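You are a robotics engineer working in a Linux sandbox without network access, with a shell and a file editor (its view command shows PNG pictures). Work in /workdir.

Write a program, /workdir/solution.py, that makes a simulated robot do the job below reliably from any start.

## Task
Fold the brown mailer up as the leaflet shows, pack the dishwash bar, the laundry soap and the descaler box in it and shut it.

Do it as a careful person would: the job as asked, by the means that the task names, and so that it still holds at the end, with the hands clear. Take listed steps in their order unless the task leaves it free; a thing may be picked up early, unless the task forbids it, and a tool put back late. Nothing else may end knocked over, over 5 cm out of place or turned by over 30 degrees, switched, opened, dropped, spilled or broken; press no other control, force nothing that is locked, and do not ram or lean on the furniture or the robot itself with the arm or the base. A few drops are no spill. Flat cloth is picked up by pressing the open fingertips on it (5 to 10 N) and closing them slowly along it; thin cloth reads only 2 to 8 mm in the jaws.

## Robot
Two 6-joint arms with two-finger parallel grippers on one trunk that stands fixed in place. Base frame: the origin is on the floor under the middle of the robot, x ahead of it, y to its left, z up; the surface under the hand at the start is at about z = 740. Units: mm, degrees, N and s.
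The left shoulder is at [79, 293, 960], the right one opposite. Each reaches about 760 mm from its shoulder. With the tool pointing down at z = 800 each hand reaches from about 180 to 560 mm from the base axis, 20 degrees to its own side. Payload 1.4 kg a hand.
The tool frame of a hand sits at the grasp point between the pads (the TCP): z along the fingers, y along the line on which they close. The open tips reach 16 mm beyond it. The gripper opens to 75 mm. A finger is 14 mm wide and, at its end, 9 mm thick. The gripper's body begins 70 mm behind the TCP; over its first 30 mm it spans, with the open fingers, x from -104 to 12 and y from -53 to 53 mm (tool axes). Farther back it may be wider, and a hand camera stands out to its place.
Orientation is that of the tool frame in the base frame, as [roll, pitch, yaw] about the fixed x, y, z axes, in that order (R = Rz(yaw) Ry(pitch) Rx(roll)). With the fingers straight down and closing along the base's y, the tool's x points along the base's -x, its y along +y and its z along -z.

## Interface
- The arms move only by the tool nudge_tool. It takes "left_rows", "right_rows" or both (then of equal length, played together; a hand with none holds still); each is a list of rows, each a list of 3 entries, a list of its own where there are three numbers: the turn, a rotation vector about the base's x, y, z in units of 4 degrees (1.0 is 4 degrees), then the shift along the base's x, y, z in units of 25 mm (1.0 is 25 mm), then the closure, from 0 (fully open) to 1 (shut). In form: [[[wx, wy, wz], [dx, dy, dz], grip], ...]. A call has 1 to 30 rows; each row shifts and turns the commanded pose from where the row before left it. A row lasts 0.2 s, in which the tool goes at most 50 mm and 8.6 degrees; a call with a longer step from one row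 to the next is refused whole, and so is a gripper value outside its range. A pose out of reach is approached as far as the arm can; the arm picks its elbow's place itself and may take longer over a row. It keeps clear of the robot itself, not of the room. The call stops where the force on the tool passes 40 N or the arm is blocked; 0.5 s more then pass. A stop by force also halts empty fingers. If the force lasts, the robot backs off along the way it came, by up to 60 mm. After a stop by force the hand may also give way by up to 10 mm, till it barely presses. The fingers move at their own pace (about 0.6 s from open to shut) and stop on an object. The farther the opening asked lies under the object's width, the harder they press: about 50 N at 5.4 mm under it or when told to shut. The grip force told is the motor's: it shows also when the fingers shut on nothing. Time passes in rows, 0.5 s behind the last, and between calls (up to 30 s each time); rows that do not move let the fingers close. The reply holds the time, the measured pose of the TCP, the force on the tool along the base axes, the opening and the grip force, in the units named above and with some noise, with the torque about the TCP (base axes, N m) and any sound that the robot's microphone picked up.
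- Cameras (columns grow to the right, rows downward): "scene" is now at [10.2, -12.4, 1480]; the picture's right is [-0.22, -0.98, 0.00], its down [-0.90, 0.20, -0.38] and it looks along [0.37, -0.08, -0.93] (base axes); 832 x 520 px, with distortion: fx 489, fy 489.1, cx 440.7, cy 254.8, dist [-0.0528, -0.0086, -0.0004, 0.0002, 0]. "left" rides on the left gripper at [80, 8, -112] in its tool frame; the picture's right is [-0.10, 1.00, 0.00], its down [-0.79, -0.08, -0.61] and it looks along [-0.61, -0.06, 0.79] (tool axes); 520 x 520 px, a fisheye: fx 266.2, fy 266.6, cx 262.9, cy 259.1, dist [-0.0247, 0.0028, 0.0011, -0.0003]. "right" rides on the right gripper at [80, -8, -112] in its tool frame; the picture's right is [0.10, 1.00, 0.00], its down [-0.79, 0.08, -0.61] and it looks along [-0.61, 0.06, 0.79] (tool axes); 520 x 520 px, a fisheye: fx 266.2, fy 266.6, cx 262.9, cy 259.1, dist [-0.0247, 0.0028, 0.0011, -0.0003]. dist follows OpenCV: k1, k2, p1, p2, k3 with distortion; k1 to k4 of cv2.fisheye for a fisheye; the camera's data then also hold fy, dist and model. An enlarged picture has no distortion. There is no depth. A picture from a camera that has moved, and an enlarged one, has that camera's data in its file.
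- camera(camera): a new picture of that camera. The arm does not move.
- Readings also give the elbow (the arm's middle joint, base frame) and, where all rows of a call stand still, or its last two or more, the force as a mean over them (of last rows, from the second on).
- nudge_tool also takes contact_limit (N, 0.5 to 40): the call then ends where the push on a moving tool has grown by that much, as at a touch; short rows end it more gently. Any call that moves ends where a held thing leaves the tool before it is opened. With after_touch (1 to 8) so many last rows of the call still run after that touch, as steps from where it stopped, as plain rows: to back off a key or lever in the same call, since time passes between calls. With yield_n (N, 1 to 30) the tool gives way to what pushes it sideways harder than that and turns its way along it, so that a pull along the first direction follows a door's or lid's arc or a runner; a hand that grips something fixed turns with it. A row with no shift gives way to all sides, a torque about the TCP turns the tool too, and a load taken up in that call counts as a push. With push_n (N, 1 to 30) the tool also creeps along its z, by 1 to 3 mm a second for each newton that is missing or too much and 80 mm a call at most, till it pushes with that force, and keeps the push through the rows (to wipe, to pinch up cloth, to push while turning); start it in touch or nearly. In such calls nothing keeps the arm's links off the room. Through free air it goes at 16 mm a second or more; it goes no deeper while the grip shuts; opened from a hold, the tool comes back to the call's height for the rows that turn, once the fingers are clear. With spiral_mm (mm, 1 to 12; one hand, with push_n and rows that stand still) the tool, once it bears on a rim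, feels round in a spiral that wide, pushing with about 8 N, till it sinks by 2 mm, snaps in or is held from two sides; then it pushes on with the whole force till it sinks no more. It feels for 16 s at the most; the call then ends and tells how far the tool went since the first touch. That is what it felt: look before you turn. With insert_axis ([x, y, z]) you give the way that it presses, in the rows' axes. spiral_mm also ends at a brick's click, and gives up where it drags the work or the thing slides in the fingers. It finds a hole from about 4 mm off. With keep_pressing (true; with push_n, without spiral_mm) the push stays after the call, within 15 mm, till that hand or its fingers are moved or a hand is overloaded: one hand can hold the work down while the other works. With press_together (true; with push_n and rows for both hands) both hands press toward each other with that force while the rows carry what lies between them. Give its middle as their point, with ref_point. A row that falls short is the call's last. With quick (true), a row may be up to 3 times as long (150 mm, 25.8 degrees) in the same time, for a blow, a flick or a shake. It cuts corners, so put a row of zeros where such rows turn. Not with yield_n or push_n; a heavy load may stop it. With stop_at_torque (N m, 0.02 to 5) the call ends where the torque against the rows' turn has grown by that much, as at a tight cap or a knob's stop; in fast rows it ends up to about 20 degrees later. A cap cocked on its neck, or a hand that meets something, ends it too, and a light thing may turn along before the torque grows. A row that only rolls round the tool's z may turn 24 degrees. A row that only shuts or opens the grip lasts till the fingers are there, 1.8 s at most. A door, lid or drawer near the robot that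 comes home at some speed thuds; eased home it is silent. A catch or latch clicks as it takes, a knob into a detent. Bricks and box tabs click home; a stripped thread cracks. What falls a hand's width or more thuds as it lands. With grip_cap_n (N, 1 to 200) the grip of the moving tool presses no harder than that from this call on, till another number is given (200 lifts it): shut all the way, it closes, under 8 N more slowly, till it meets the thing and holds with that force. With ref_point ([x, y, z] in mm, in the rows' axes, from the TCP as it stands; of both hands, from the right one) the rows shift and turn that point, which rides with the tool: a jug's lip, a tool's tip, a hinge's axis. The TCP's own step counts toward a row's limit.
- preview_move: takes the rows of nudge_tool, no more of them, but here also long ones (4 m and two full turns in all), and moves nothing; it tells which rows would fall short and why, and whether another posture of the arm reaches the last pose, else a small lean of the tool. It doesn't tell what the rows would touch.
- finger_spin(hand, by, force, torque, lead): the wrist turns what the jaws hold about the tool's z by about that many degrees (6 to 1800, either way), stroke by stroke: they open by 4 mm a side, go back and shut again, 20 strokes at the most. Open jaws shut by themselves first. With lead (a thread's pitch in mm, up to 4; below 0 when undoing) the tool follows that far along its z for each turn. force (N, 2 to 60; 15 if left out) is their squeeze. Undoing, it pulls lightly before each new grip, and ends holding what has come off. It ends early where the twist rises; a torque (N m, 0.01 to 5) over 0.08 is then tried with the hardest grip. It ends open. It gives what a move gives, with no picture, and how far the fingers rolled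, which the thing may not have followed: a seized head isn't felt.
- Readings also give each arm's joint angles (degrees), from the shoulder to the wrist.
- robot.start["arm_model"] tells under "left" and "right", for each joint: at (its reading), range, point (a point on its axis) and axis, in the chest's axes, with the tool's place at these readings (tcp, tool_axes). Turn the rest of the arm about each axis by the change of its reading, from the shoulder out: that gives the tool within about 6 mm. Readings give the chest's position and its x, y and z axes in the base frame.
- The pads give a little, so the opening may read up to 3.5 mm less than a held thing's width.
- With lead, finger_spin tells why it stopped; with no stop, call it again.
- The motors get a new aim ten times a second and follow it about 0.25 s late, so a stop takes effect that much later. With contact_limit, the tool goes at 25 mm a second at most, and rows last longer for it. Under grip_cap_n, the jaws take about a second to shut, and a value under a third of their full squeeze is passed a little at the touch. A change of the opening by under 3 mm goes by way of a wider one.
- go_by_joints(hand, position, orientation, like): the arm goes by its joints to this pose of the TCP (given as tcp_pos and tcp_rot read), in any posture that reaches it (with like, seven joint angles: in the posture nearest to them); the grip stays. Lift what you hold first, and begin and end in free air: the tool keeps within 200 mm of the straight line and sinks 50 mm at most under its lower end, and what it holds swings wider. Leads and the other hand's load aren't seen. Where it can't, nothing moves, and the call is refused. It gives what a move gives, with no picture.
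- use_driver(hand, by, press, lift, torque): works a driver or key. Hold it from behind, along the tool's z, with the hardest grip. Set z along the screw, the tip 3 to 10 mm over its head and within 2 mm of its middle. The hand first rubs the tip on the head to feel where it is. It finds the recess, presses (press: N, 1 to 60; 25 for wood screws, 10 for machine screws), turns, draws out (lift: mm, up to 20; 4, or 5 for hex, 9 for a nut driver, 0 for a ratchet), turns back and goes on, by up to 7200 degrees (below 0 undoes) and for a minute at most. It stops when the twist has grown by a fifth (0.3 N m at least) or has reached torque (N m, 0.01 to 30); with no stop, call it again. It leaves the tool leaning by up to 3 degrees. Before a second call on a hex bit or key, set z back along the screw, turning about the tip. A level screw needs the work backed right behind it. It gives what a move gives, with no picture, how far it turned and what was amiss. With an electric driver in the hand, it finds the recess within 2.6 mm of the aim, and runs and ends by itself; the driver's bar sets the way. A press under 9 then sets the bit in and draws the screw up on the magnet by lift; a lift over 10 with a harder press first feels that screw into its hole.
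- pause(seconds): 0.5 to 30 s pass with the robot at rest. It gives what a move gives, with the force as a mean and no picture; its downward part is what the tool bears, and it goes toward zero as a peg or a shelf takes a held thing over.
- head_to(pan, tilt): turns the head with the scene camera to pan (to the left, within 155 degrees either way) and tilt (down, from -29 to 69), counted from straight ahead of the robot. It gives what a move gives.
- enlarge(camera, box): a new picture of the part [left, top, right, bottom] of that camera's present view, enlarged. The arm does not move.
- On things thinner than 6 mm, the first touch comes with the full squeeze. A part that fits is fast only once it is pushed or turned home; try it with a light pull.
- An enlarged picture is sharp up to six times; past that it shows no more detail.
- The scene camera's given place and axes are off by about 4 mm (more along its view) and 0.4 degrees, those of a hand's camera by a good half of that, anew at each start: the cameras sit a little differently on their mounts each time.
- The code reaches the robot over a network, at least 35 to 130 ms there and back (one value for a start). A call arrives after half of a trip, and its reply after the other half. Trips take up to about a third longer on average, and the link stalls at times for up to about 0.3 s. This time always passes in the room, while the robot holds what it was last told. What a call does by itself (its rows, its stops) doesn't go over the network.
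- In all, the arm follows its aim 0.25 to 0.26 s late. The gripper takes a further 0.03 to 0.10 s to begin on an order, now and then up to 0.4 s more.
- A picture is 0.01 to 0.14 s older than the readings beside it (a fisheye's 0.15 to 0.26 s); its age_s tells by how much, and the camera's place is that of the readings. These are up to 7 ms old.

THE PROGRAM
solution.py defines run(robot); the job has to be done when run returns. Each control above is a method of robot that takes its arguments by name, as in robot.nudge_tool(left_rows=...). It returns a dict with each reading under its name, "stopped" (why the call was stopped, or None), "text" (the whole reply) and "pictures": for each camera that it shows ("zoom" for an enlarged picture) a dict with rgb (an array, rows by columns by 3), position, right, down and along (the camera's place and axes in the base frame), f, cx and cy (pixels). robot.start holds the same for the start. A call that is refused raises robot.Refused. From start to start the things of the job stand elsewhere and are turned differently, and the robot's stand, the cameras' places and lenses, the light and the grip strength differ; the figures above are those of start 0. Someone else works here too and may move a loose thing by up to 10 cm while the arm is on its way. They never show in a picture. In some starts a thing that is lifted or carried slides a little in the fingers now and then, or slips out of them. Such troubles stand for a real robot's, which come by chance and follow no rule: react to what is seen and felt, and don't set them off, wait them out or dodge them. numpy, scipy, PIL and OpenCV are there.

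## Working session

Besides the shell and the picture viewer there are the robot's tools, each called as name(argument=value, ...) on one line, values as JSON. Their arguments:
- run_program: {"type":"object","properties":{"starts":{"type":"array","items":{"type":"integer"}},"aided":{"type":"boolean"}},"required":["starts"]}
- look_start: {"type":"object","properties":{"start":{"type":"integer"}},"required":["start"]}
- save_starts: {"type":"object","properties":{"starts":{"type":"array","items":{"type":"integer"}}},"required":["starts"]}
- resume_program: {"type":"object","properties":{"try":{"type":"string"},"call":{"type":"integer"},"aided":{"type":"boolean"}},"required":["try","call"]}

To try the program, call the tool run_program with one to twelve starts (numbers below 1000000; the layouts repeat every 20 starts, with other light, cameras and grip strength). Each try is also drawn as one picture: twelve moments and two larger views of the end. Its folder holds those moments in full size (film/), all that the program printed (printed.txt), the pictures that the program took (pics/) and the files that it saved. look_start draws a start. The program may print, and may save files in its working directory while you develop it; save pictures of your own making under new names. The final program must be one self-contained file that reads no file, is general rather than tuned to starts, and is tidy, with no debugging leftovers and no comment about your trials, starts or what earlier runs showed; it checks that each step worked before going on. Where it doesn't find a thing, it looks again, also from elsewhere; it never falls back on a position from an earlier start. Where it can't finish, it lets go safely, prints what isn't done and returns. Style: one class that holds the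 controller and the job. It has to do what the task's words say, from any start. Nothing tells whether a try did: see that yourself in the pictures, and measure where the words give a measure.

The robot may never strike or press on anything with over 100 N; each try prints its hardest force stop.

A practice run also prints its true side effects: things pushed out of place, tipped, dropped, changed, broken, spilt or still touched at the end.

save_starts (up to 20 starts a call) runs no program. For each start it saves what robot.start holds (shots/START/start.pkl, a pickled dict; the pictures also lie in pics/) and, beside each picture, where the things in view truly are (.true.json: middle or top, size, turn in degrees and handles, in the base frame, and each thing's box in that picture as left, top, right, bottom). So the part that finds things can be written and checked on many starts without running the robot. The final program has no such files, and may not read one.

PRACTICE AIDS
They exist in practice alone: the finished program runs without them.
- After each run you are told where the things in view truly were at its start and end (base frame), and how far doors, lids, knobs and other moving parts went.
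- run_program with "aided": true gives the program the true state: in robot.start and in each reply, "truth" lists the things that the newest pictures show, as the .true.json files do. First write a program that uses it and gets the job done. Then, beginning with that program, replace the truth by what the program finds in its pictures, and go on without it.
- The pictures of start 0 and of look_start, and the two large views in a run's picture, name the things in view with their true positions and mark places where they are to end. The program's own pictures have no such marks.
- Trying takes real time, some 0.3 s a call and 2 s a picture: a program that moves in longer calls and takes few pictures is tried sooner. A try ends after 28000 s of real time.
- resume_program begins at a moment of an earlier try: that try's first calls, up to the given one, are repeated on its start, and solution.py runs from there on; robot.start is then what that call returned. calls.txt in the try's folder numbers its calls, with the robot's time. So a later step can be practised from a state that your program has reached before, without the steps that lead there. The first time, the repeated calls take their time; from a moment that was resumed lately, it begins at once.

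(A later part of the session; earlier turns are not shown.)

```bash
cd /workdir && cat -n src/c_job.py | sed -n 1,330p
```

```text
     1	    # Getting ready
     2	
     3	    def park(self, *hands):
     4	        """Takes hands up and out to their own sides, clear of the scene camera's view."""
     5	        poses = {}
     6	        for hand in hands:
     7	            if self.aim[hand][1][2] < 900:
     8	                self.rise(hand, 150)
     9	            rest = (np.diag([-1.0, 1, -1]), np.array([270.0, -SIDE[hand] * 480, 1000]))
    10	            first, last = (self.inverse(hand, pose)[0] for pose in (self.aim[hand], rest))
    11	            poses[hand] = []
    12	            for share in (0.2, 0.45, 0.7, 1):
    13	                axes, place = self.forward(hand, first + share * (last - first))[0]
    14	                place[2] = max(place[2], min(self.aim[hand][1][2] + 150 * share, 960))
    15	                poses[hand].append((Rotation.from_matrix(axes).as_matrix(), place, self.grip[hand]))
    16	        self.send(poses)
    17	
    18	    def get_clear(self):
    19	        """Takes the force off both hands at once, lets go of any card and backs out of the work."""
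    20	        self.send({hand: [(*self.read_pose(hand), self.grip[hand])] for hand in HANDS}, step=25)
    21	        for hand in HANDS:
    22	            tips, axes = self.where(hand)
    23	            width = self.reading[f"{hand}_gripper_width"]
    24	            grip = max(0.0, 0.7 - width / 75) if 0.8 < width < 20 else self.grip[hand]
    25	            if np.linalg.norm(tips) < 400:
    26	                self.move({hand: [(tips, axes, grip)]})
    27	                self.move({hand: [(tips - 60 * axes[:, 2], axes)]}, step=25)
    28	
    29	    def find_mailer(self):
    30	        for pan, tilt in ((-8, 60), (-25, 56), (12, 56)):
    31	            self.reading = self.robot.head_to(pan=pan, tilt=tilt)
    32	            self.state[self.SLOT["mailer"]] = [330, -140, -90]
    33	            if self.survey(span=240, twist=60):
    34	                return
    35	        raise RuntimeError("the flat mailer is not found")
    36	
    37	    def calibrate(self, hand):
    38	        """Looks at the flat blank from several postures, which gives the arm's joint offsets."""
    39	        s = SIDE[hand]
    40	        measured = False
    41	        for tips, spin, lean in (((50 * s, 110, 120), 0, 10), ((120 * s, 150, 80), 45 * s, 15), ((90 * s, 90, 90), -35 * s, 0)):
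    42	            square = turn(UP, -90 - self.state[20])
    43	            tips = square @ tips
    44	            while np.linalg.norm(self.from_shoulder(hand, tips)[:2]) > 590:
    45	                tips -= 0.02 * self.from_shoulder(hand, tips) * [1, 1, 0]
    46	            self.go(hand, (tips, self.leaning(hand, [tips], square @ attitude(spin, lean)), 0.0))
    47	            view = self.view_of(hand)
    48	            if not measured and self.find_fingertips(hand, view):
    49	                measured = True
    50	                view = self.view_of(hand)
    51	            if self.absorb(hand, view, 0.3) is None:
    52	                self.look(hand, slack=40)
    53	        self.park(hand)
    54	
    55	    def get_ready(self):
    56	        self.park(*HANDS)
    57	        self.find_mailer()
    58	        self.seek_products()
    59	        self.calibrate("right")
    60	        self.calibrate("left")
    61	
    62	    def stand_aside(self, hand, y=100, far=190, height=150):
    63	        place = np.array([far * SIDE[hand], y, 150])
    64	        self.travel(hand, place, self.leaning(hand, [place], attitude()), height=height)
    65	
    66	    # Holding and sliding
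    67	
    68	    def hold_down(self, hand, place, axes, force=16.0, height=110, against=(0, 0)):
    69	        """Pins the card to the table with the shut fingertips, leaning against a push that is to come."""
    70	        spot = np.array([*place, 3.0])
    71	        axes = self.leaning(hand, [spot, spot + height * UP], axes)
    72	        self.travel(hand, spot + height * UP, axes, 1.0, height)
    73	        self.look(hand)
    74	        self.go(hand, (spot + 14 * UP, axes))
    75	        spot[2] = self.touch_down(hand, spot, axes)
    76	        if spot[2] > 14:
    77	            raise RuntimeError("something is in the way of the hand that is to hold the mailer")
    78	        self.go(hand, Way(spot, axes, force=0.9 * force * (0.27 * np.array([*against, 0]) - UP)), step=12)
    79	        self.press(hand, force)
    80	
    81	    def slide_blank(self):
    82	        """Slides the flat blank under both hands' fingertips to where both reach its lid."""
    83	        target = self.clear_of_tray(*CREASING_PLACE)
    84	        for _ in range(5):
    85	            x, y, yaw = target - self.state[self.SLOT["mailer"]]
    86	            if np.hypot(x, y) < 18 and abs(yaw) < 7:
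    87	                return
    88	            x, y, yaw = np.array([x, y, yaw]) / max(1, np.hypot(x, y) / 90, abs(yaw) / 40)
    89	            self.frame = {}
    90	            shift = self.mailer_pose()[0].T @ [x, y, 0]
    91	            square = turn(UP, -90 - self.state[20])
    92	            spots = {hand: np.array([SIDE[hand] * 135, 98, 3.0]) for hand in HANDS}
    93	            ways = {hand: [turn(UP, yaw * f) @ spots[hand] + shift * f**0.6 for f in np.linspace(0, 1, 5)] for hand in HANDS}
    94	            axes = {hand: self.leaning(hand, ways[hand] + [ways[hand][k] + 70 * UP for k in (0, -1)], square @ attitude()) for hand in HANDS}
    95	            for hand in HANDS:
    96	                self.travel(hand, spots[hand] + 70 * UP, axes[hand], 1.0, 70)
    97	            self.look("right")
    98	            self.go_both({hand: [(spots[hand] + 12 * UP, axes[hand])] for hand in HANDS})
    99	            extra = {hand: (self.touch_down(hand, spots[hand], axes[hand]) - 3) * UP for hand in HANDS}
   100	            drag = {hand: ways[hand][-1] - spots[hand] for hand in HANDS}
   101	            force = {hand: 5 * drag[hand] / max(15, np.linalg.norm(drag[hand])) - 11 * UP for hand in HANDS}
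   102	            for part in (slice(0, 4), slice(4, 5), slice(4, 5)):
   103	                self.move({hand: [Way(p + extra[hand], axes[hand], force=force[hand]) for p in ways[hand][part]]
   104	                           for hand in HANDS}, step=12); self.note('slide', *HANDS)
   105	                for hand in HANDS:
   106	                    extra[hand] += np.clip(ways[hand][part][-1] - self.where(hand)[0], -12, 12) * [0.7, 0.7, 0]
   107	            ends = {hand: self.where(hand)[0] for hand in HANDS}
   108	            self.move({hand: [(ends[hand] + z * UP, axes[hand]) for z in (0, 10, 70)] for hand in HANDS}, step=25)
   109	            across = ends["right"] - ends["left"]
   110	            yaw = np.degrees(np.arctan2(across[1], across[0]))
   111	            middle = (ends["right"] + ends["left"]) / 2 - turn(UP, yaw) @ [0, 98, 0]
   112	            self.state[self.SLOT["mailer"]] += [*(self.mailer_pose()[0] @ middle)[:2], yaw]
   113	            self.look("right", slack=15)
   114	
   115	    def clear_of_tray(self, x, yaw, room=0.0):
   116	        """A place at this x, as near the middle and this yaw as may be, that leaves the blank room on its left."""
   117	        rim = np.vstack([polygon for polygon, _, _ in RIMS.values()]) - [room, 0, 0]
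   118	        for y, turned in [(y, yaw) for y in range(-80, -215, -5)] + [(-215, yaw - less) for less in range(0, 24, 2)]:
   119	            placed = rim @ turn(UP, turned).T + [x, y, 0]
   120	            if all(np.hypot(*(placed - place)[:, :2].T).min() > 82 for place, _ in self.products.values()):
   121	                break
   122	        return x, y, turned
   123	
   124	    # Folding
   125	
   126	    def lift_edge(self, hand, name, at, length, axes, force):
   127	        """Lifts a flap's free edge to some 30 degrees with the outer pad of the open gripper.
   128	
   129	        A lying flap is bent up by friction alone, a little at a time: what stays of each bend
   130	        lets the pad get a deeper hold. The force is what the crease takes at the edge.
   131	        """
   132	        root, out, up = hinge(name, at, self.angles)
   133	        edge = root + length * out
   134	        level = self.leaning(hand, [edge - 30 * out + 70 * UP, edge - 65 * out + 30 * UP], axes, np.cross(UP, out))
   135	        bends, misses, caught = 0, 0, False
   136	        while misses < 7:
   137	            if not caught:
   138	                tool = turn(np.cross(UP, out), (1.5, 0, 3)[misses % 3]) @ level
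   139	                squeeze = -out * (1.6 * force + 7 + 0.5 * misses)
   140	                self.travel(hand, pad_way(edge + 7 * out + 50 * UP, tool, -out, 75).tips, tool, 0.0, 80)
   141	                self.look(hand, loose={name: 5})
   142	                edge = root + length * out - 1.5 * UP
   143	                beside = pad_way(edge + 7 * out, tool, -out, 75).tips
   144	                self.go(hand, (beside + 8 * UP, tool))
   145	                edge[2] += self.touch_down(hand, beside, tool) - beside[2]
   146	            path = [pad_way(edge + 7 * out + UP, tool, -out, 75)] if caught else []
   147	            self.go(hand, *path, *(pad_way(edge, tool, -out, 75, squeeze - press * UP) for press in (4, 4, 3)), step=10); self.note('lift sq',hand)
   148	            angles = np.array([0.2, 0.6, 1]) * (21 if bends == 0 else 27)
   149	            points = [edge + length * (swing(out, up, angle)[0] - out) for angle in angles]
   150	            path = [pad_way(point, tool, -out, 75, squeeze) for point in points]
   151	            self.go(hand, *path, step=25); self.note('lift',hand)
   152	            caught = self.lag(hand) @ out > 0.4 * (self.aimed(hand) - path[-1].tips) @ -out
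   153	            bends, misses = bends + caught, misses + (not caught)
   154	            if bends > 2:
   155	                return tool
   156	            away = [*(edge + 7 * out)[:2], points[-1][2]] if caught else points[-1] + 30 * UP
   157	            self.go(hand, pad_way(away, tool, -out, 75), step=20)
   158	        raise RuntimeError(f"the {name} could not be lifted")
   159	
   160	    def get_behind(self, hand, name, at, length, axes):
   161	        """Lowers the outer pad behind a flap that stands at a slant; gives the tool's axes."""
   162	        root, out, up = hinge(name, at, self.angles)
   163	
   164	        def beside(tool):
   165	            edge = root + length * swing(out, up, self.angles[name])[0]
   166	            return pad_way(edge + 10 * out - min(18, edge[2] - 6) * UP, tool, -out, 75).tips
   167	
   168	        tool = self.leaning(hand, [beside(axes), beside(axes) + 60 * UP], axes, np.cross(UP, out))
   169	        self.travel(hand, beside(tool) + 60 * UP, tool, 0.0, 75)
   170	        self.look(hand, loose={name: 8})
   171	        self.go(hand, (beside(tool), tool))
   172	        return tool
   173	
   174	    def press_over(self, hand, name, at, length, tool, force, first, last, hold):
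   175	        """Pushes a raised flap on with the outer pad, which at first reaches hold mm below its edge."""
   176	        root, out, up = hinge(name, at, self.angles)
   177	        end, hold = root - length * out, min(hold, length * heading(first)[1] - 4)
   178	        leant = self.leaning(hand, [end, end + 70 * UP], turn(np.cross(UP, out), 20) @ tool)
   179	
   180	        def way(angle):
   181	            direction, onward = swing(out, up, angle)
   182	            point = root + direction * length - np.interp(angle, [first, 75], [hold, 11]) * (UP if angle < 90 else direction)
   183	            point[2] += np.interp(angle, [100, 178], [0, 3])
   184	            share = np.interp(angle, [45, 80], [0, 1])
   185	            axes = turn_by(turn_vector(leant @ tool.T) * np.interp(angle, [45, 120], [0, 1])) @ tool
   186	            opening = np.interp(angle, [35, 75, 135, 165], [75, 42, 34, 22])
   187	            return pad_way(point, axes, -out, opening, force * (share * onward - (1 - share) * 2 * out))
   188	
   189	        self.go(hand, *map(way, np.linspace(first, last, 2 + (last - first) // 13)), step=12); self.note(name, *HANDS)
   190	
   191	    def let_flap_go(self, hand, name, at):
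   192	        root, out, _ = hinge(name, at, self.angles)
   193	        tips, axes = self.where(hand)
   194	        clear = root + 30 * out + 85 * UP
   195	        self.go(hand, (tips + 5 * out + 20 * UP, axes), (clear, self.leaning(hand, [clear], axes)), step=25)
   196	        self.rise(hand, 85)
   197	
   198	    def crease_wing(self, hand):
   199	        """Presses a wing over flat, from where it springs back to about square."""
   200	        s, name = SIDE[hand], f"{hand} wing"
   201	        self.slide_blank()
   202	        self.stand_aside(hand)
   203	        self.hold_down(OTHER[hand], (-52 * s, 180), attitude(0, 10, 90 - 90 * s), against=(s, 0))
   204	        if self.angles.get(name, 0.0) < 25:
   205	            tool, first = self.lift_edge(hand, name, 205, 53, attitude(), 3), 58
   206	        else:
   207	            tool, first = self.get_behind(hand, name, 205, 53, attitude()), int(self.angles[name])
   208	        self.press_over(hand, name, 205, 53, tool, 3, first, 170, 8)
   209	        self.press(hand, 6)
   210	        self.let_flap_go(hand, name, 205)
   211	        self.angles[name] = 90.0
   212	
   213	    def take_wing(self, at=(158, 9), lean=2.5):
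   214	        """Grasps the right wing, so far along and over the lid; gives the tips' place and the tool's axes."""
   215	        def grasp():
   216	            axes, origin = panel_frames(self.angles)["lid"]
   217	            return origin + axes @ [98, *at]
   218	
   219	        axes = self.leaning("right", [grasp(), grasp() + 70 * UP], attitude(0, lean, 270), np.array([0, 1, 0]))
   220	        self.travel("right", grasp() + 70 * UP, axes, 0.2, grasp()[2] + 70)
   221	        self.look("right")
   222	        return self.grasp("right", grasp(), axes, "wing"), axes
   223	
   224	    def leave_wing(self, slack):
   225	        self.go("right", (*self.where("right"), 0.6))
   226	        self.rise("right", 170)
   227	        self.look("right", slack=slack, loose={"back": 8, "lid": 10, "left back ear": 8, "right back ear": 8})
   228	
   229	    def raise_back_wall(self):
   230	        """Draws the lid forward by its right wing, so that the back wall folds up under it."""
   231	        self.stand_aside("right")
   232	        self.hold_down("left", (25, 15), attitude(-180, 30, 0), force=20, height=90, against=(0, 1))
   233	        angle = self.angles.get("back", 0.0)
   234	        slope = angle + self.angles.get("lid", 0.0)
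   235	        tips, axes = self.take_wing((154, 6), 13 - slope)
   236	        root, out, up = hinge("back", 98, {})
   237	        lever = tips - root - 63 * swing(out, up, angle)[0]
   238	
   239	        def way(angle, y=0.0, z=0.0):
   240	            rotation = turn([1, 0, 0], np.interp(angle, [0, 30, 110, 150], [0, 12, 15, 34]) - slope)
   241	            return Way(root + 63 * swing(out, up, angle)[0] + rotation @ lever, rotation @ axes, None, np.array([0, y, z]))
   242	
   243	        def crease():
   244	            tips, held = self.where("right")
   245	            return tips - held @ axes.T @ lever - root
   246	
   247	        share, tries = 1.0, 0
   248	        while angle < 108:
   249	            aim = min(angle + 17, 122)
   250	            pull = [np.interp(aim, [0, 30, 60, 100, 125], part) for part in ([0, -4, -8, -10, -6], [6, 6, 4, 0, -8])]
   251	            self.go("right", way(aim, *share * np.array(pull)), step=15)
   252	            before, angle = angle, np.degrees(np.arctan2(crease()[2], crease()[1]))
   253	            share = min(share + 0.15, 1.6) if angle < before + 8 else max(share - 0.1, 1.0)
   254	            tries += 1
   255	            if tries > 14:
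   256	                raise RuntimeError("the back wall does not fold")
   257	        self.go("right", way(angle, -3, -13), step=15); self.note('z','right')
   258	        self.go("left", ([-5, 0, 70], attitude(-180, 30, 0)), ([-100, -10, 160], attitude(-150, 30, 0))); self.note('z','right')
   259	        self.go("right", way(124, -4, -12), way(133, -3, -11), step=15); self.note('z','right')
   260	        self.press("right", 21, 6, np.array([0, -0.3, -1]))
   261	        _, y, z = crease()
   262	        angle = 180 - np.degrees(np.arcsin(np.clip(z / 63, 0.3, 1)))
   263	        root[1] += y - 63 * heading(angle)[0]
   264	        self.go("right", *map(way, np.linspace(angle, 86, 6), (-2, -2, -2, -1, 0, 0), (-6, -3, -1, 0, 0, 0)), step=15); self.note('rest %d'%angle,'right')
   265	        self.angles.update({"back": 78.0, "lid": -78.0, "left back ear": -12.0, "right back ear": -12.0})
   266	        self.leave_wing(8)
   267	
   268	    def drag_to_work_place(self):
   269	        """Drags the blank by its wing to where the hands have room at its front and sides."""
   270	        target = self.clear_of_tray(*WORK_PLACE, 5)
   271	        for _ in range(3):
   272	            x, y, yaw = target - self.state[self.SLOT["mailer"]]
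   273	            if abs(x) < 14 and abs(y) < 18 and abs(yaw) < 7:
   274	                return
   275	            tips, axes = self.take_wing()
   276	            shift = self.mailer_pose()[0].T @ [x, y, 0]
   277	            ends = [(turn(UP, yaw * f) @ tips + shift * f - 3 * UP, turn(UP, yaw * f) @ axes) for f in (0.33, 0.67, 1)]
   278	            self.go("right", *ends, step=25)
   279	            self.go("right", (2 * ends[-1][0] - self.where("right")[0] + 3 * UP, ends[-1][1]))
   280	            self.state[self.SLOT["mailer"]], self.frame = target, {}; self.note('carry','right')
   281	            self.leave_wing(12)
   282	
   283	    def start_front_wall(self):
   284	        """Pins the front wall and lifts the floor off the table, which leaves the wall at a slant."""
   285	        self.drag_to_work_place()
   286	        self.stand_aside("left", -70, 250)
   287	        tips, axes = self.take_wing()
   288	        self.hold_down("left", (-60, -86), attitude(-90, 10, 0), force=21, height=80)
   289	        front, back = hinge("front", 98, {})[0], hinge("back", 98, {})[0]
   290	        wall = hinge("lid", 98, self.angles)[0] - back
   291	
   292	        def way(angle, pull=3):
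   293	            floor, link, tool = (turn([1, 0, 0], share * angle) for share in (1, 0.85, 0.45))
   294	            return Way(front + floor @ (back - front) + link @ wall + tool @ (tips - back - wall), tool @ axes,
   295	                       None, pull * link @ wall / 63)
   296	
   297	        self.go("right", *map(way, np.linspace(10, 70, 7)), step=20); self.note('floor', *HANDS)
   298	        self.reading = self.robot.pause(seconds=5)
   299	        self.go("right", way(52, 1), way(40, 1), step=20); self.note('floor', *HANDS)
   300	        place, held = self.where("left")
   301	        self.go("left", (place + [0, -5, 60], held), (place + [-90, -5, 80], held), step=25)
   302	        self.go("right", way(20, 0), way(0, 0), step=20)
   303	        self.angles["front"] = 35.0
   304	        self.leave_wing(8); self.note('floor', 'right')
   305	
   306	    def raise_front_wall(self):
   307	        """Presses the slanting front wall over, nearly in line with the pin."""
   308	        self.hold_down("right", (32, 18), attitude(42, 20, 178), force=17, height=140, against=(0, -1))
   309	        tool = self.get_behind("left", "front", -65, 62.3, attitude(-90, 30, 0))
   310	        self.press_over("left", "front", -65, 62.3, tool, 4.5, int(self.angles["front"]), 138, 18)
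   311	        self.press("left", 12, 1.6, np.array([0, 0.3, -1]))
   312	        low = self.where("left")[0][2] - 2.5
   313	        for _ in range(8):
   314	            self.go("left", (self.aimed("left") + [0, 0.6, -2], self.where("left", self.aim["left"])[1])); self.note('fp', 'left')
   315	            if self.where("left")[0][2] < low or self.reading["left_contact_force"][2] > 22:
   316	                break
   317	        self.reading = self.robot.pause(seconds=5)
   318	        self.let_flap_go("left", "front", -65)
   319	        self.angles.update({"front": 87.0, "left front ear": -18.0, "right front ear": -18.0})
   320	
   321	    def fold_ear(self, hand, end):
   322	        """Pushes an ear of a standing wall far round, from where it springs back to about square."""
   323	        name, s = f"{hand} {end} ear", SIDE[hand]
   324	        sense = 1 if end == "back" else -1
   325	        spins = -s * np.array([28, 58, 58, 62] if end == "back" else [55, 28, 0, -20])
   326	        self.drag_to_work_place()
   327	        self.stand_aside(hand, 0, 230)
   328	        self.hold_down(OTHER[hand], (-55 * s, -32), attitude(0, 20, 90 - 80 * s), force=18, height=140)
   329	        lean = np.eye(3)
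   330	
```

```bash
cd /workdir && cat -n src/c_job.py | sed -n 331,700p
```

```text
   331	        def way(angle, gap, force=0, height=None):
   332	            wall = self.angles[end] + (force > 0) * np.interp(angle, [-10, 20, 100, 150], [0, 1, 1, 0]) * max(0, 86 - self.angles[end])
   333	            root, out, up = hinge(name, 95 * sense, {end: wall})
   334	            direction, onward = swing(out, up, angle)
   335	            axes = lean @ attitude(np.interp(angle, [0, 45, 90, 152], spins), 7 + 7 * sense, 90 + 35 * s)
   336	            tips = root + np.interp(angle, [50, 90], [46, 42]) * direction - (gap + max(0, -20 * axes[:, 2] @ onward)) * onward
   337	            return Way(np.array([*tips[:2], height or tips[2]]), axes, 1.0, force * onward)
   338	
   339	        first, gap = min(self.angles.get(name, 0), 40) - 5, 24 if end == "back" else 37
   340	        lean = self.lean_for(hand, [way(first, gap + 5, 0, 100), way(first, gap + 5), way(90, 9), way(165, 9)])
   341	        self.travel(hand, *way(first, gap, 0, 100)[:3], 100)
   342	        self.look(hand, loose={end: 8, name: 8})
   343	        self.go(hand, way(first, gap), way(first, 15, 1.5), step=25)
   344	        self.follow(hand, [way(angle, 9, 1.5) for angle in np.linspace(first, 155, 13)[1:]], 2); self.note(name, hand)
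   345	        self.reading = self.robot.pause(seconds=8)
   346	        self.go(hand, way(135, 9), way(105, 9), step=25)
   347	        self.rise(hand, 100)
   348	        self.angles[name] = 90.0; self.note(name,hand)
   349	
   350	    def grasp(self, hand, tips, axes, what):
   351	        """Lowers the open fingers over card and shuts them; gives the place of their tips."""
   352	        self.go(hand, (tips, axes))
   353	        self.go(hand, (tips, axes, 1.0)); self.note('grasp', hand)
   354	        if self.reading[f"{hand}_gripper_width"] < 0.8:
   355	            raise RuntimeError(f"the {what} is not in the jaws")
   356	        return self.where(hand)[0]
   357	
   358	    def wedge_way(self, hand, angle, force=1.0, radius=None):
   359	        """The shut fingers under a side flap that stands at this angle."""
   360	        root, out, up = hinge(f"{hand} outer", -15, {})
   361	        direction, onward = swing(out, up, angle)
   362	        tips = root + (radius or np.interp(angle, [5, 45], [122, 112])) * direction - 4 * onward
   363	        return Way(tips, attitude(-33 * SIDE[hand], np.interp(angle, [20, 60], [35, 25]), 90 + 90 * SIDE[hand]), 1.0, force * onward)
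   364	
   365	    def leave_flap(self, hand):
   366	        self.go(hand, *(self.wedge_way(hand, angle, 0) for angle in (60, 40, 25)), self.wedge_way(hand, 20, 0, 160), step=25)
   367	        self.rise(hand, 130)
   368	        self.angles.update({f"{hand} outer": 40.0, f"{hand} top": 5.0, f"{hand} inner": 2.0})
   369	
   370	    def stand_first_side(self):
   371	        """Tips the mailer by its front wall, to get a finger under the right flap, and bends that up."""
   372	        self.drag_to_work_place()
   373	        self.travel("right", *self.wedge_way("right", 25, 0, 170)[:3])
   374	        front, back = hinge("front", -60, {})[0], hinge("back", -60, {})[0]
   375	        tips, axes = self.hold_front_wall(-60)
   376	        slant = self.angles["front"]
   377	        tilt, upright = turn([1, 0, 0], -15), turn([1, 0, 0], slant - 93)
   378	        self.go("left", (back + tilt @ (tips - back), tilt @ axes), step=20); self.note('tilt', 'left')
   379	        self.go("right", self.wedge_way("right", 4, 0, 152), self.wedge_way("right", 5), step=25); self.note('under', 'right')
   380	        self.go_both({"left": [(tips, axes), Way(tips, axes, None, -5 * UP)],
   381	                      "right": [self.wedge_way("right", angle) for angle in (11, 22)]}, step=20); self.note('set', *HANDS)
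   382	        self.go("right", *(self.wedge_way("right", angle) for angle in (35, 50, 65, 80, 88)), step=25); self.note('up', *HANDS)
   383	        self.go("left", Way(front + upright @ (tips - front), upright @ axes, None, -8 * UP), step=15); self.note('upright', *HANDS)
   384	        self.reading = self.robot.pause(seconds=4)
   385	        self.go("left", (tips + 0.6 * (front + upright @ (tips - front) - tips), turn([1, 0, 0], slant - 87) @ axes))
   386	        self.leave_flap("right")
   387	        self.let_go("left"); self.note('rel', 'right')
   388	        self.angles["front"] = 85.0
   389	
   390	    def take_box(self):
   391	        """Grasps the finished right wall; gives the tips' place and the tool's axes."""
   392	        place, axes = np.array([105, -20, 32.0]), attitude(0, 10)
   393	        self.travel("right", place + 60 * UP, axes, 0.5, 90)
   394	        self.look("right")
   395	        return self.grasp("right", place, axes, "right wall"), axes
   396	
   397	    def carry_box(self, tips, axes, target, tilt=0.0):
   398	        """Drags the box by its right wall to a place, its left side raised by tilt; gives the hold's new place."""
   399	        x, y, yaw = np.array(target) - self.state[self.SLOT["mailer"]]
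   400	        shift, foot, raised = self.mailer_pose()[0].T @ [x, y, 0], np.array([110, 0, 0]), turn([0, 1, 0], tilt)
   401	        ways = [(turn(UP, yaw * f) @ (foot + raised @ (tips - foot)) + shift * f, turn(UP, yaw * f) @ raised @ axes)
   402	                for f in (0, 0.33, 0.67, 1)]
   403	        self.go("right", *ways, step=25)
   404	        missed = (self.where("right")[0] - ways[-1][0]) * [1, 1, 0]
   405	        self.state[self.SLOT["mailer"]] = np.array(target) + self.mailer_pose()[0] @ missed
   406	        self.frame = {}
   407	        return foot + raised.T @ (self.where("right")[0] - foot)
   408	
   409	    def stand_second_side(self):
   410	        """Tips the box by its right wall, to get a finger under the left flap, and bends that up."""
   411	        self.stand_aside("left", 0, 300)
   412	        tips, axes = self.take_box()
   413	        tips = self.carry_box(tips, axes, (WORK_PLACE[0], max(self.state[19], -180), WORK_PLACE[1]), 9); self.note('carried', 'right')
   414	        self.travel("left", *self.wedge_way("left", 14, 0, 160)[:3])
   415	        self.go("left", self.wedge_way("left", 18), step=25); self.note('under', 'left')
   416	        self.go_both({"right": [(tips, axes), Way(tips, axes, None, -8 * UP)],
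   417	                      "left": [self.wedge_way("left", angle) for angle in (24, 30)]}, step=20); self.note('set', *HANDS)
   418	        self.go("left", *(self.wedge_way("left", angle) for angle in (45, 60, 75, 88)), step=25); self.note('up', *HANDS)
   419	        self.reading = self.robot.pause(seconds=3)
   420	        self.leave_flap("left")
   421	        self.let_go("right")
   422	
   423	    def hold_wall(self, hand, end):
   424	        """Grasps an ear of a wall and holds it just over the floor, which keeps that wall upright."""
   425	        name, sense = f"{hand} {end} ear", 1 if end == "back" else -1
   426	
   427	        def place(angle):
   428	            root, out, up = hinge(name, 102 * sense, {**self.angles, end: angle})
   429	            return root + 40 * swing(out, up, self.angles[name])[0]
   430	
   431	        axes = attitude(0, 10)
   432	        ways = [(place(75), axes), (place(75) + 60 * UP, axes), (place(92) - 6 * UP, turn([sense, 0, 0], 20) @ axes)]
   433	        axes = self.lean_for(hand, ways, np.array([0, 1, 0])) @ axes
   434	        self.travel(hand, place(75) + 60 * UP, axes, 0.4, 100)
   435	        self.look(hand, loose={end: 8, name: 8})
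   436	        slant = self.angles[end]
   437	        tips = self.grasp(hand, place(slant), axes, name) - place(slant)
   438	
   439	        def way(angle, force):
   440	            return Way(tips + place(min(angle, 92)), turn([sense, 0, 0], angle - slant) @ axes, None, -force * UP)
   441	
   442	        self.go(hand, way((slant + 92) / 2, 4), way(96, 10), way(96, 15), step=15); self.note('held', hand)
   443	        lowest = self.where(hand)[0][2]
   444	        for force in (9, 6, 4, 2, 0):
   445	            self.go(hand, way(90, force)); self.note('eased', hand)
   446	            if self.where(hand)[0][2] > lowest + 2.5:
   447	                break
   448	        self.angles[end] = 89.0
   449	
   450	    def let_go(self, hand, grip=0.5, height=100):
   451	        self.go(hand, self.where(hand))
   452	        self.go(hand, (*self.where(hand), grip))
   453	        self.rise(hand, height)
   454	
   455	    def over_side(self, hand, point, lean, opening, force=None):
   456	        """The Way for the inner finger's pad at a point, given outward and up from the foot of a side wall."""
   457	        root, out, up = hinge(f"{hand} outer", -22, {})
   458	        axes = turn(np.cross(UP, out), lean) @ attitude(0, np.interp(point[0], [20, 100], [12, 0]))
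   459	        return pad_way(root + point @ np.array([out, up]), axes, out, opening, force and force @ np.array([out, up]))
   460	
   461	    def roll_side(self, hand):
   462	        """Pushes the side flap up and on over the ears with the back of the inner finger."""
   463	        way = partial(self.over_side, hand)
   464	        self.travel(hand, *way((130, 130), 15, 75)[:3], 130)
   465	        self.look(hand, slack=8, loose={f"{hand} outer": 8})
   466	        self.go(hand, way((126, 50), 15, 75))
   467	        path = [way(116 * heading(angle)[:2] + (7, 0), 15, 75, (-2, 0)) for angle in range(30, 91, 15)]
   468	        for angle in range(105, 166, 15):
   469	            direction, onward = heading(angle)[:2], heading(angle + 90)[:2]
   470	            point = (-4, 63) + 48 * direction - 5 * onward
   471	            path.append(way(point, 15, float(np.clip(16 - point[0], 12, 75)), tuple(3 * onward)))
   472	        self.go(hand, *path, step=20); self.note('b165', hand)
   473	
   474	    def pinch_side(self, hand):
   475	        """Draws the inner wall down between the jaws, and pinches its foot over the slots."""
   476	        way = partial(self.over_side, hand)
   477	        self.go(hand, way((-42, 68), 20, 58, (0, -3)), step=12); self.note('w', hand)
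   478	        for inward, height, lean, force in ((38, 66, 20, 3), (28, 62, 20, 5), (24, 55, 15, 6), (21, 46, 8, 6), (22, 30, 0, 3), (26, 14, 0, 0)):
   479	            self.go(hand, way((-inward, height), lean, inward + 2, (-5, -force)), step=10); self.note('w%d' % height, hand)
   480	        self.go(hand, way((-8, 14), 0, 10, (-2, 0))._replace(grip=1.0)); self.note('pinch', hand)
   481	        if not 6 < self.reading[f"{hand}_gripper_width"] < 18:
   482	            raise RuntimeError(f"the {hand} wall does not close")
   483	
   484	    def lock_side(self, hand):
   485	        """Wrings the top of the pinched wall inward: that drags the inner wall down until its tabs click."""
   486	        inward, clicks = np.array([0, -SIDE[hand], 0]), self.clicks
   487	        tips, axes = self.where(hand)[0] * [1, 1, 0] + 53 * UP, attitude()
   488	        corner = tips + [4.5 * SIDE[hand], 0, 13]
   489	
   490	        def way(lean, grip, force=None):
   491	            return Way(corner + turn(inward, lean) @ (tips - corner), turn(inward, lean) @ axes, grip, force)
   492	
   493	        loose = 0.95 - self.reading[f"{hand}_gripper_width"] / 75
   494	        self.go(hand, (*self.where(hand), loose), way(0, loose - 0.02), step=25); self.note('up', hand)
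   495	        for first in (0, -10, -10, 0):
   496	            self.go(hand, way(first, None))
   497	            self.go(hand, way(first, 1.0)); self.note('shut', hand)
   498	            self.go(hand, *(way(lean, 1.0, -8 * UP) for lean in range(first + 6, 27, 6)), step=9); self.note('wrung', hand)
   499	            self.go(hand, self.where(hand), (*self.where(hand), 0.72), way(8, 0.75))
   500	            if self.clicks > clicks:
   501	                return True
   502	        return False
   503	
   504	    def finish_side(self, hand):
   505	        """Locks a pinched wall, and pinches it anew if its tabs do not click."""
   506	        for _ in range(3):
   507	            if self.lock_side(hand):
   508	                self.rise(hand, 100)
   509	                self.settle({f"{hand} {name}": angle for name, angle in (
   510	                    ("outer", 90.0), ("top", 83.0), ("inner", 97.0), ("front ear", 90.0), ("back ear", 90.0))})
   511	                return
   512	            self.go(hand, self.over_side(hand, (-42, 68), 20, 58), step=15)
   513	            self.pinch_side(hand)
   514	        raise RuntimeError(f"the tabs of the {hand} wall do not click")
   515	
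   516	    def settle(self, angles):
   517	        """Notes creases that can no longer move."""
   518	        self.angles.update(angles)
   519	        self.settled.update(angles)
   520	
   521	    def finish_first_side(self):
   522	        self.hold_wall("left", "back")
   523	        self.roll_side("right")
   524	        self.pinch_side("right")
   525	        self.finish_side("right")
   526	        self.let_go("left")
   527	        self.settle({"back": 87.0})
   528	
   529	    def finish_second_side(self):
   530	        tips, axes = self.take_box()
   531	        self.go("right", Way(self.carry_box(tips, axes, PACKING_PLACE), axes, None, -8 * UP)); self.note('carried', 'right')
   532	        self.roll_side("left")
   533	        self.pinch_side("left")
   534	        self.let_go("right")
   535	        self.stand_aside("right", 0, 230)
   536	        self.finish_side("left")
```

```bash
cd /workdir && cat -n src/d_pack.py; cat -n src/e_main.py
```

```text
     1	
     2	    # Packing
     3	
     4	    def local(self, place):
     5	        """A point of the base frame in the mailer's frame."""
     6	        axes, origin = self.mailer_pose()
     7	        return axes.T @ (place - origin)
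     8	
     9	    def seek_products(self):
    10	        """Finds all products with the scene camera, if need be from several sides and with the left hand's."""
    11	        self.park(*HANDS)
    12	        missing = list(PRODUCTS)
    13	
    14	        def seek(camera):
    15	            view = self.view_of(camera)
    16	            for name in missing[:]:
    17	                found = find_product(view, name, (450, 50), 420)
    18	                if found:
    19	                    self.products[name] = found
    20	                    missing.remove(name)
    21	
    22	        seek("scene")
    23	        for pan, tilt in ((25, 56), (5, 66), (-35, 56)):
    24	            if missing:
    25	                self.reading = self.robot.head_to(pan=pan, tilt=tilt)
    26	                seek("scene")
    27	                self.reading = self.robot.head_to(pan=-8, tilt=60)
    28	        for x in (0, -150, -300):
    29	            if missing:
    30	                place = np.array([x, -20, 160.0])
    31	                self.travel("left", place, self.leaning("left", [place], attitude()), 0.0, 160)
    32	                seek("left")
    33	        if missing:
    34	            raise RuntimeError(f"the {missing[0]} is not found")
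    35	
    36	    def in_box(self, name):
    37	        return (np.abs(self.local(self.products[name][0])[:2]) < [85, 50]).all()
    38	
    39	    def product_hold(self, name):
    40	        """How to take a product: the tips' place, the tool's axes, its lean along the product and across it."""
    41	        place, angle = self.products[name]
    42	        tips = self.local(place) * [1, 1, 0] + 7.5 * UP
    43	        off_robot = turn(self.mailer_pose()[0][1], np.interp(place[0], [230, 260], [12, 0]))
    44	        holds = []
    45	        for spin in angle - self.state[20] + np.array([-90, 90]):
    46	            for lean in (18, 28, 38):
    47	                axes = off_robot @ attitude(spin, lean, spin + 90)
    48	                toward_shelf = (self.mailer_pose()[0] @ axes[:, 0])[1] > 0.3
    49	                if toward_shelf and lean > 18:      # the camera would dip to the height of what stands there
    50	                    continue
    51	                try:
    52	                    extra = self.lean_for("left", [(tips, axes), (tips + 45 * UP, axes)], heading(spin))
    53	                except RuntimeError:
    54	                    continue
    55	                tilt = np.linalg.norm(turn_vector(extra))
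    56	                holds.append((tilt + lean / 4 + 6 * (toward_shelf and place[1] > 230), extra @ axes, lean, tilt))
    57	        if not holds:
    58	            raise RuntimeError(f"the {name} is out of reach")
    59	        return (tips, *min(holds, key=lambda hold: hold[0])[1:])
    60	
    61	    def gaps(self, name):
    62	        """The direction across a product, and the room for a finger behind it and ahead of it."""
    63	        place, angle = self.products[name]
    64	        across, steps = heading(angle + 90), np.arange(61.0)
    65	        room = np.full(2, steps[-1])
    66	        for other in set(PRODUCTS) - {name}:
    67	            middle, turned = self.products[other]
    68	            for side, sense in enumerate((-1, 1)):
    69	                lane = (place - middle + np.outer(sense * (steps + PRODUCTS[name][1] / 2), across)
    70	                        + np.outer([-18, 0, 18], heading(angle))[:, None])
    71	                taken = (np.abs(lane @ turn(UP, turned))[..., :2] < np.array(PRODUCTS[other][:2]) / 2).all(2).any(0)
    72	                room[side] = np.min(steps[taken], initial=room[side])
    73	        return self.mailer_pose()[0].T @ across, room
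    74	
    75	    def shift_needed(self, name):
    76	        """How a product has to be slid before it can be grasped: off its neighbour, or nearer."""
    77	        tips, _, _, tilt = self.product_hold(name)
    78	        across, (behind, ahead) = self.gaps(name)
    79	        if min(behind, ahead) < 18:
    80	            return across * np.clip((ahead - behind) / 2, -20, 20)
    81	        if tilt > 11:
    82	            sense = np.sign(across @ self.from_shoulder("left", tips))
    83	            return -sense * across * np.clip((behind if sense > 0 else ahead) - 20, 0, 50)
    84	        return np.zeros(3)
    85	
    86	    def slide_product(self, name, shift):
    87	        """Slides a product under the shut fingertips, pressing so lightly that its tray stays."""
    88	        tips, axes, _, _ = self.product_hold(name)
    89	        top = tips + 13 * UP
    90	        self.go("left", (top + 30 * UP, axes, 1.0), (top + 12 * UP, axes), step=25)
    91	        top[2] = self.touch_down("left", top, axes, 9)
    92	        force = 2 * shift / np.linalg.norm(shift) - 5 * UP
    93	        self.go("left", Way(top, axes, force=-5 * UP), Way(top + shift, axes, force=force), step=10); self.note('slid', 'left')
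    94	        self.go("left", self.where("left"), (top + shift + 35 * UP, axes), step=25)
    95	        self.products[name] = (self.products[name][0] + self.mailer_pose()[0] @ shift, self.products[name][1])
    96	
    97	    def take_product(self, name):
    98	        """Picks a product up across its width."""
    99	        self.frame, misses = {}, 0
   100	        for _ in range(8):
   101	            tips, axes, lean, tilt = self.product_hold(name)
   102	            over = tips + (45 + tilt) * UP
   103	            self.travel("left", over, self.leaning("left", [over], axes), 0.0,
   104	                        130 if np.linalg.norm(self.where("left")[0] - tips) > 130 else 45)
   105	            before, view = self.products[name][0], self.view_of("left")
   106	            found = {other: find_product(view, other, place, 150) for other, (place, _) in self.products.items()}
   107	            self.products.update({other: seen for other, seen in found.items() if seen}); self.note('seen %s %d %s' % (found[name], tilt, self.gaps(name)[1]), 'left')
   108	            if found[name] is None:
   109	                self.seek_products()
   110	                continue
   111	            if np.linalg.norm(found[name][0] - before) > 20:
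   112	                continue
   113	            shift = self.shift_needed(name)
   114	            if np.linalg.norm(shift) > 4:
   115	                self.slide_product(name, shift)
   116	                continue
   117	            if self.close_on(name):
   118	                return
   119	            misses += 1
   120	            if misses > 2:
   121	                break
   122	        raise RuntimeError(f"the {name} could not be taken")
   123	
   124	    def close_on(self, name):
   125	        """Lowers the fingers on both sides of a product and lifts it; False if it does not come along."""
   126	        tips, axes, lean, _ = self.product_hold(name)
   127	        across, room = self.gaps(name)
   128	        play = np.clip((room - 10) / 2, 3, 10)
   129	        tips, grip = tips + across * (play[1] - play[0]) / 2, 1 - (PRODUCTS[name][1] + play.sum()) / 75
   130	        self.follow("left", [Way(tips + 22 * UP, axes, grip)], near=3)
   131	        tips[:2] = self.aimed("left")[:2]
   132	        tips[2] += 33 * abs(axes[2, 1])
   133	        self.go("left", (tips + 4 * UP, axes), step=12)
   134	        height = self.touch_down("left", tips - 4 * UP, axes, 8)
   135	        if height < tips[2] + 7:
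   136	            tips[2] = height + 2.5 - 10 * abs(axes[2, 1])
   137	            self.go("left", (tips, axes))
   138	            self.go("left", (tips, axes, 1.0), grip_cap_n=30); self.note('took', 'left')
   139	            self.go("left", (tips + 40 * UP, axes), step=20)
   140	            if self.holds(name):
   141	                self.carried = (name, lean)
   142	                return True
   143	            self.go("left", (tips + 20 * UP, axes), (tips + 20 * UP, axes, grip), grip_cap_n=200)
   144	        self.go("left", (tips + 45 * UP, axes))
   145	        return False
   146	
   147	    def holds(self, name):
   148	        return abs(self.reading["left_gripper_width"] - PRODUCTS[name][1]) < 6
   149	
   150	    def free_slot(self, name):
   151	        """The place across the box, as far right as may be, that leaves a finger room beside the other products."""
   152	        slots = np.arange(SLOTS[0], SLOTS[1] - 1, -1.0)
   153	        room = np.full(len(slots), FINGER_ROOM)
   154	        for other in filter(self.in_box, set(PRODUCTS) - {name}):
   155	            place, angle = self.products[other]
   156	            span = np.abs(heading(angle - self.state[20])[:2]) @ PRODUCTS[other][:2]
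   157	            room = np.minimum(room, np.abs(slots - self.local(place)[0]) - (span + PRODUCTS[name][1]) / 2)
   158	        return slots[room.argmax()]
   159	
   160	    def lay_in(self):
   161	        """Lays the carried product in the box, the hand leaning away from the nearer side wall."""
   162	        name, lean = self.carried
   163	        x = self.free_slot(name)
   164	        axes = turn([0, 1, 0], -x / 6) @ attitude(0, lean)
   165	        spot = np.array([x, -3, 6 + abs(x) / 16])
   166	        self.travel("left", spot + 95 * UP, axes, None, 110)
   167	        self.look("left", slack=40); self.note('over', 'left')
   168	        if not self.holds(name):
   169	            raise RuntimeError(f"the {name} has slipped out of the jaws")
   170	        self.follow("left", [Way(spot + 62 * UP, axes)], near=2.5)
   171	        spot[:2] = self.aimed("left")[:2]
   172	        self.go("left", (spot + 14 * UP, axes), step=18)
   173	        spot[2] = self.touch_down("left", spot + 4 * UP, axes, 18) + 1.5
   174	        self.go("left", (spot, axes), (spot + [max(0, -58 - x), 0, 0], axes), step=12); self.note('down', 'left')
   175	        self.release()
   176	
   177	    def release(self):
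   178	        self.go("left", (*self.where("left"), 1 - (PRODUCTS[self.carried[0]][1] + 5) / 75), grip_cap_n=200)
   179	        self.carried = None
   180	        self.rise("left", 110)
   181	
   182	    def put_back(self):
   183	        """Sets the carried product down where it was taken from."""
   184	        tips, axes, _, _ = self.product_hold(self.carried[0])
   185	        self.travel("left", tips + 20 * UP, axes, None, 130)
   186	        self.touch_down("left", tips + 4 * UP, axes, 18)
   187	        self.release()
   188	
   189	    def pack(self):
   190	        """Lays the loose products in the box, those that are easy to get at first, until all are seen in it."""
   191	        for _ in range(6):
   192	            if not (self.carried and self.holds(self.carried[0])):
   193	                self.seek_products(); self.note('lie ' + ' '.join(I([*self.local(p)[:2], (a - self.state[20]) % 180]) for p, a in self.products.values()))
   194	                loose = [name for name in PRODUCTS if not self.in_box(name)]
   195	                if not loose:
   196	                    return
   197	                self.take_product(min(loose, key=lambda name: (self.product_hold(name)[3] > 11, self.gaps(name)[1].min() < 18)))
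   198	            self.lay_in()
   199	        raise RuntimeError("the products do not stay in the box")
   200	
   201	    # Shutting
   202	
   203	    def hold_front_wall(self, x, lean=20):
   204	        """Grasps the front wall with the left hand; gives the tips' place and the tool's axes."""
   205	        def place(angle):
   206	            return hinge("front", x, {})[0] + 44 * swing(np.array([0, -1, 0]), UP, angle)[0]
   207	
   208	        axes = self.leaning("left", [place(80), place(80) + 60 * UP], attitude(-90, lean, 0))
   209	        self.travel("left", place(80) + 55 * UP, axes, 0.4)
   210	        self.look("left", loose={"front": 6})
   211	        axes = turn([1, 0, 0], 90 - self.angles["front"]) @ axes
   212	        return self.grasp("left", place(self.angles["front"]), axes, "front wall"), axes
   213	
   214	    def raise_lid(self):
   215	        """Swings the lid up and forward with a finger under its right edge."""
   216	        self.go("left", Way(*self.hold_front_wall(-30), None, -8 * UP))
   217	        axes = attitude(0, 50, 180)
   218	
   219	        def way(angle, x=76, force=2.0):
   220	            root, out, up = hinge("lid", x, self.angles)
   221	            direction, onward = swing(out, up, angle)
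   222	            return Way(root + 95 * direction - 9 * onward, axes, 1.0, force * onward)
   223	
   224	        first = self.angles["lid"] - 20
   225	        self.travel("right", way(first, 150).tips + 60 * UP, axes, 1.0, 150)
   226	        self.look("right", loose={"lid": 8})
   227	        self.go("right", way(first, 150, 0), way(first, 76, 0), step=25); self.note('under', 'right')
   228	        self.go("right", *map(way, np.linspace(first, 14, 8)[1:]), step=25); self.note('lid', 'right')
   229	        self.reading = self.robot.pause(seconds=5)
   230	        self.go("right", *(way(a, 76, 0) for a in (-10, -30)), way(-30, 150, 0), step=25); self.note('rest', 'right')
   231	        self.let_go("left")
   232	        self.angles["lid"] = -3.0
   233	
   234	    def on_tuck(self, lid, tuck, x, depth, outside=0.0):
   235	        """A point that far from the tuck's crease and outside it, and the tuck's axes, at these angles."""
   236	        axes, origin = panel_frames({**self.angles, "lid": lid, "tuck": tuck})["tuck"]
   237	        return origin + axes @ [x, 258.5 + depth, -outside], axes
   238	
   239	    def bend_tuck(self):
   240	        """Grasps the upright tuck and tilts it well past square, while the left hand holds the box."""
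   241	        def way(lid, tuck, grip=None, depth=32, push=0.0):
   242	            tips, axes = self.on_tuck(lid, tuck, 64, depth)
   243	            return Way(tips, axes @ turn([1, 0, 0], -90) @ attitude(90, -9, 0), grip, push * swing(heading(90), UP, -lid)[0])
   244	
   245	        self.go("left", Way(*self.hold_front_wall(-62, 45), None, np.array([0, -2, -8])))
   246	        self.travel("right", *way(self.angles["lid"], 12, 0.3, 70)[:3], 258)
   247	        self.look("right", loose={"lid": 6, "tuck": 6})
   248	        self.grasp("right", *way(self.angles["lid"], 5)[:2], "tuck")
   249	        for lid, tuck in ((-8, 25), (-14, 50), (-22, 75), (-30, 100), (-40, 120)):
   250	            self.go("right", way(lid, tuck, push=3), step=20); self.note('bend', 'right')
   251	        self.reading = self.robot.pause(seconds=4)
   252	        self.go("right", way(-25, 100), way(-10, 80), way(2, 68), step=20); self.note('bent', 'right')
   253	        self.go("right", way(2, 68, 0.6), way(-5, 64, 0.6, 85), way(0, 30, 0.6, 90)); self.note('left', 'right')
   254	        self.park("right")
   255	        self.let_go("left")
   256	        self.angles.update({"lid": -10.0, "tuck": 66.0})
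   257	
   258	    def tuck_in(self):
   259	        """Steers the tuck, and with it the lid, behind the front wall with the nearer finger."""
   260	        tool = turn([0, 1, 0], -20) @ attitude(-90, 24, 90)
   261	
   262	        def way(lid, tuck, outside=1.5, force=0.0):
   263	            point, axes = self.on_tuck(lid, tuck, 0, 35, outside)
   264	            return pad_way(point, tool, heading(90), 55, force * axes[:, 2])
   265	
   266	        lid, tuck = self.angles["lid"], self.angles["tuck"]
   267	        tool = self.lean_for("left", [way(lid, tuck, 30), way(66, 106)], np.array([1, 0, 0])) @ tool
   268	        self.travel("left", *way(lid, tuck, 30)[:3], 250)
   269	        self.look("left", loose={"lid": 6, "tuck": 6})
   270	        lid, tuck = self.angles["lid"], self.angles["tuck"]
   271	        self.go("left", way(lid, tuck, 12), way(lid, tuck), step=15); self.note('on', 'left')
   272	        shares = np.linspace(0.1, 1, 10)
   273	        ways = [way(lid + share * (48 - lid), tuck + share**0.5 * (86 - tuck), force=1.5) for share in shares]
   274	        self.follow("left", ways, 2, 15, 4, (0, 1, 1))
   275	        stop, axes = np.array([0, 72, 0.0]), turn([0, 1, 0], 28) @ attitude(90, 17, 270)
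   276	        self.travel("right", stop + [0, 16, 80], axes, 1.0, 150)
   277	        self.go("right", (stop + [0, 14, 14], axes), (stop + 12 * UP, axes), step=25)
   278	        stop[2] = self.touch_down("right", stop, axes)
   279	        self.go("right", Way(stop, axes, None, np.array([0, -4, -12])), step=12); self.note('stop', 'right')
   280	        ways = [way(lid, tuck, force=3) for lid, tuck in ((51, 95), (55, 103), (60, 109), (65, 111), (70, 109), (75, 105))]
   281	        self.follow("left", ways, 1, 10, 2.5, (0, 1, 1))
   282	
   283	    def shut_lid(self):
   284	        """Puts the tuck in and, before that can spring out, presses the lid home with the farther finger."""
   285	        def way(lid, above=2.0, force=0.0):
   286	            axes, origin = panel_frames({**self.angles, "lid": lid})["lid"]
   287	            tool = turn([0, 1, 0], -20) @ attitude(-90, np.interp(lid, [77, 91], [22, 8]), 90)
   288	            return pad_way(origin + axes @ [0, 210, -above], tool, heading(-90), 75, force * (axes[:, 2] - 0.3 * heading(90)))
   289	
   290	        if self.angles["lid"] < 69:
   291	            self.tuck_in()
   292	        else:
   293	            self.travel("left", *way(self.angles["lid"], 20)[:3], 150)
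   294	            self.look("left")
   295	        self.go("left", way(77, 2, 6), way(81, 2, 6), step=10); self.note('shut', 'left')
   296	        tips, axes = self.where("right")
   297	        if tips[2] < 50:
   298	            self.go("right", (tips - 130 * axes[:, 2], axes), ([190, 90, 165], axes))
   299	        for lid, force in ((88, 6), (94, 8), (95, 13)):
   300	            self.go("left", way(lid, 2, force), step=10); self.note('shut', 'left')
   301	        self.press("left", 15, 6, np.array([0, -0.3, -1]))
   302	        self.reading = self.robot.pause(seconds=10); self.note('shut', 'left')
   303	        self.rise("left", 110); self.note('free', 'left')
   304	        self.angles.update({"lid": 94.0, "tuck": 86.0})
     1	
     2	    # The job
     3	
     4	    def steps(self):
     5	        """The steps in their order: what each does, how, the crease angles it aims at, and the least that will do."""
     6	        steps = [(f"crease the {hand} wing", partial(self.crease_wing, hand), {f"{hand} wing": 92}, 65)
     7	                 for hand in HANDS[::-1]]
     8	        steps += [("fold up the back wall", self.raise_back_wall, {"back": 78, "lid": -78}, 68),
     9	                  ("start the front wall", self.start_front_wall, {"front": 27}, 17),
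    10	                  ("fold up the front wall", self.raise_front_wall, {"front": 88}, 80)]
    11	        steps += [(f"fold in the {hand} {end} ear", partial(self.fold_ear, hand, end), {f"{hand} {end} ear": 92}, 84)
    12	                  for hand in HANDS for end in ("front", "back")]
    13	        for hand, stand, finish in (("right", self.stand_first_side, self.finish_first_side),
    14	                                    ("left", self.stand_second_side, self.finish_second_side)):
    15	            steps += [(f"fold up the {hand} wall", stand, {f"{hand} outer": 42}, 28),
    16	                      (f"roll and lock the {hand} wall", finish, {f"{hand} outer": 90, f"{hand} top": 85, f"{hand} inner": 95}, None)]
    17	        steps += [("pack the products", self.pack, {}, None),
    18	                  ("raise the lid", self.raise_lid, {"lid": -5}, -20),
    19	                  ("fold the tuck", self.bend_tuck, {"tuck": 68}, 55),
    20	                  ("shut the lid", self.shut_lid, {"lid": 94, "tuck": 86}, 86)]
    21	        return steps
    22	
    23	    @staticmethod
    24	    def outcomes(before, goal, trouble):
    25	        """The crease angles that a step may have left; after trouble, its first crease may have moved alone."""
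    26	        ways = [{name: before[name] + share * (goal[name] - before[name]) for name in goal} for share in (0, 0.33, 0.67, 1) if goal]
    27	        return ways + [{**before, **dict([*way.items()][:1])} for way in ways[1:3] if trouble and len(goal) > 1]
    28	
    29	    def attempt(self, step, goal, least):
    30	        """Does a step, and again if need be, until the first crease of its goal is seen at the least angle.
    31	
    32	        A step without such an angle has to get through its own checks.
    33	        """
    34	        for _ in range(4):
    35	            before, trouble = {name: self.angles.get(name, 0.0) for name in goal}, None
    36	            try:
    37	                step()
    38	            except (RuntimeError, self.robot.Refused) as error:
    39	                trouble = error; self.note('! %s' % error, *HANDS)
    40	                self.get_clear()
    41	            if "tuck" in goal:
    42	                self.inspect_lid()
    43	            else:
    44	                self.inspect(*self.outcomes(before, goal, trouble))
    45	            if trouble is None if least is None else self.angles.get(next(iter(goal)), 0.0) >= least:
    46	                return
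    47	        raise RuntimeError(trouble or "the card does not stay folded")
    48	
    49	    def give_up(self):
    50	        """Leaves nothing in the hands and takes them out of the work, as far as they can still move."""
    51	        for action in ([self.put_back] if self.carried else []) + [self.get_clear, partial(self.park, *HANDS)]:
    52	            try:
    53	                action()
    54	            except (RuntimeError, self.robot.Refused) as trouble:
    55	                print(f"While letting go: {trouble}.")
    56	
    57	    def do_job(self):
    58	        left_to_do = self.steps()
    59	        try:
    60	            self.get_ready()
    61	            while left_to_do:
    62	                self.attempt(*left_to_do[0][1:])
    63	                del left_to_do[0]
    64	        except (RuntimeError, self.robot.Refused) as trouble:
    65	            print(f"Stopped because {trouble}. Not done: {', '.join(step[0] for step in left_to_do)}.")
    66	            self.give_up()
    67	        else:
    68	            print("The mailer is folded, packed and shut.")
```

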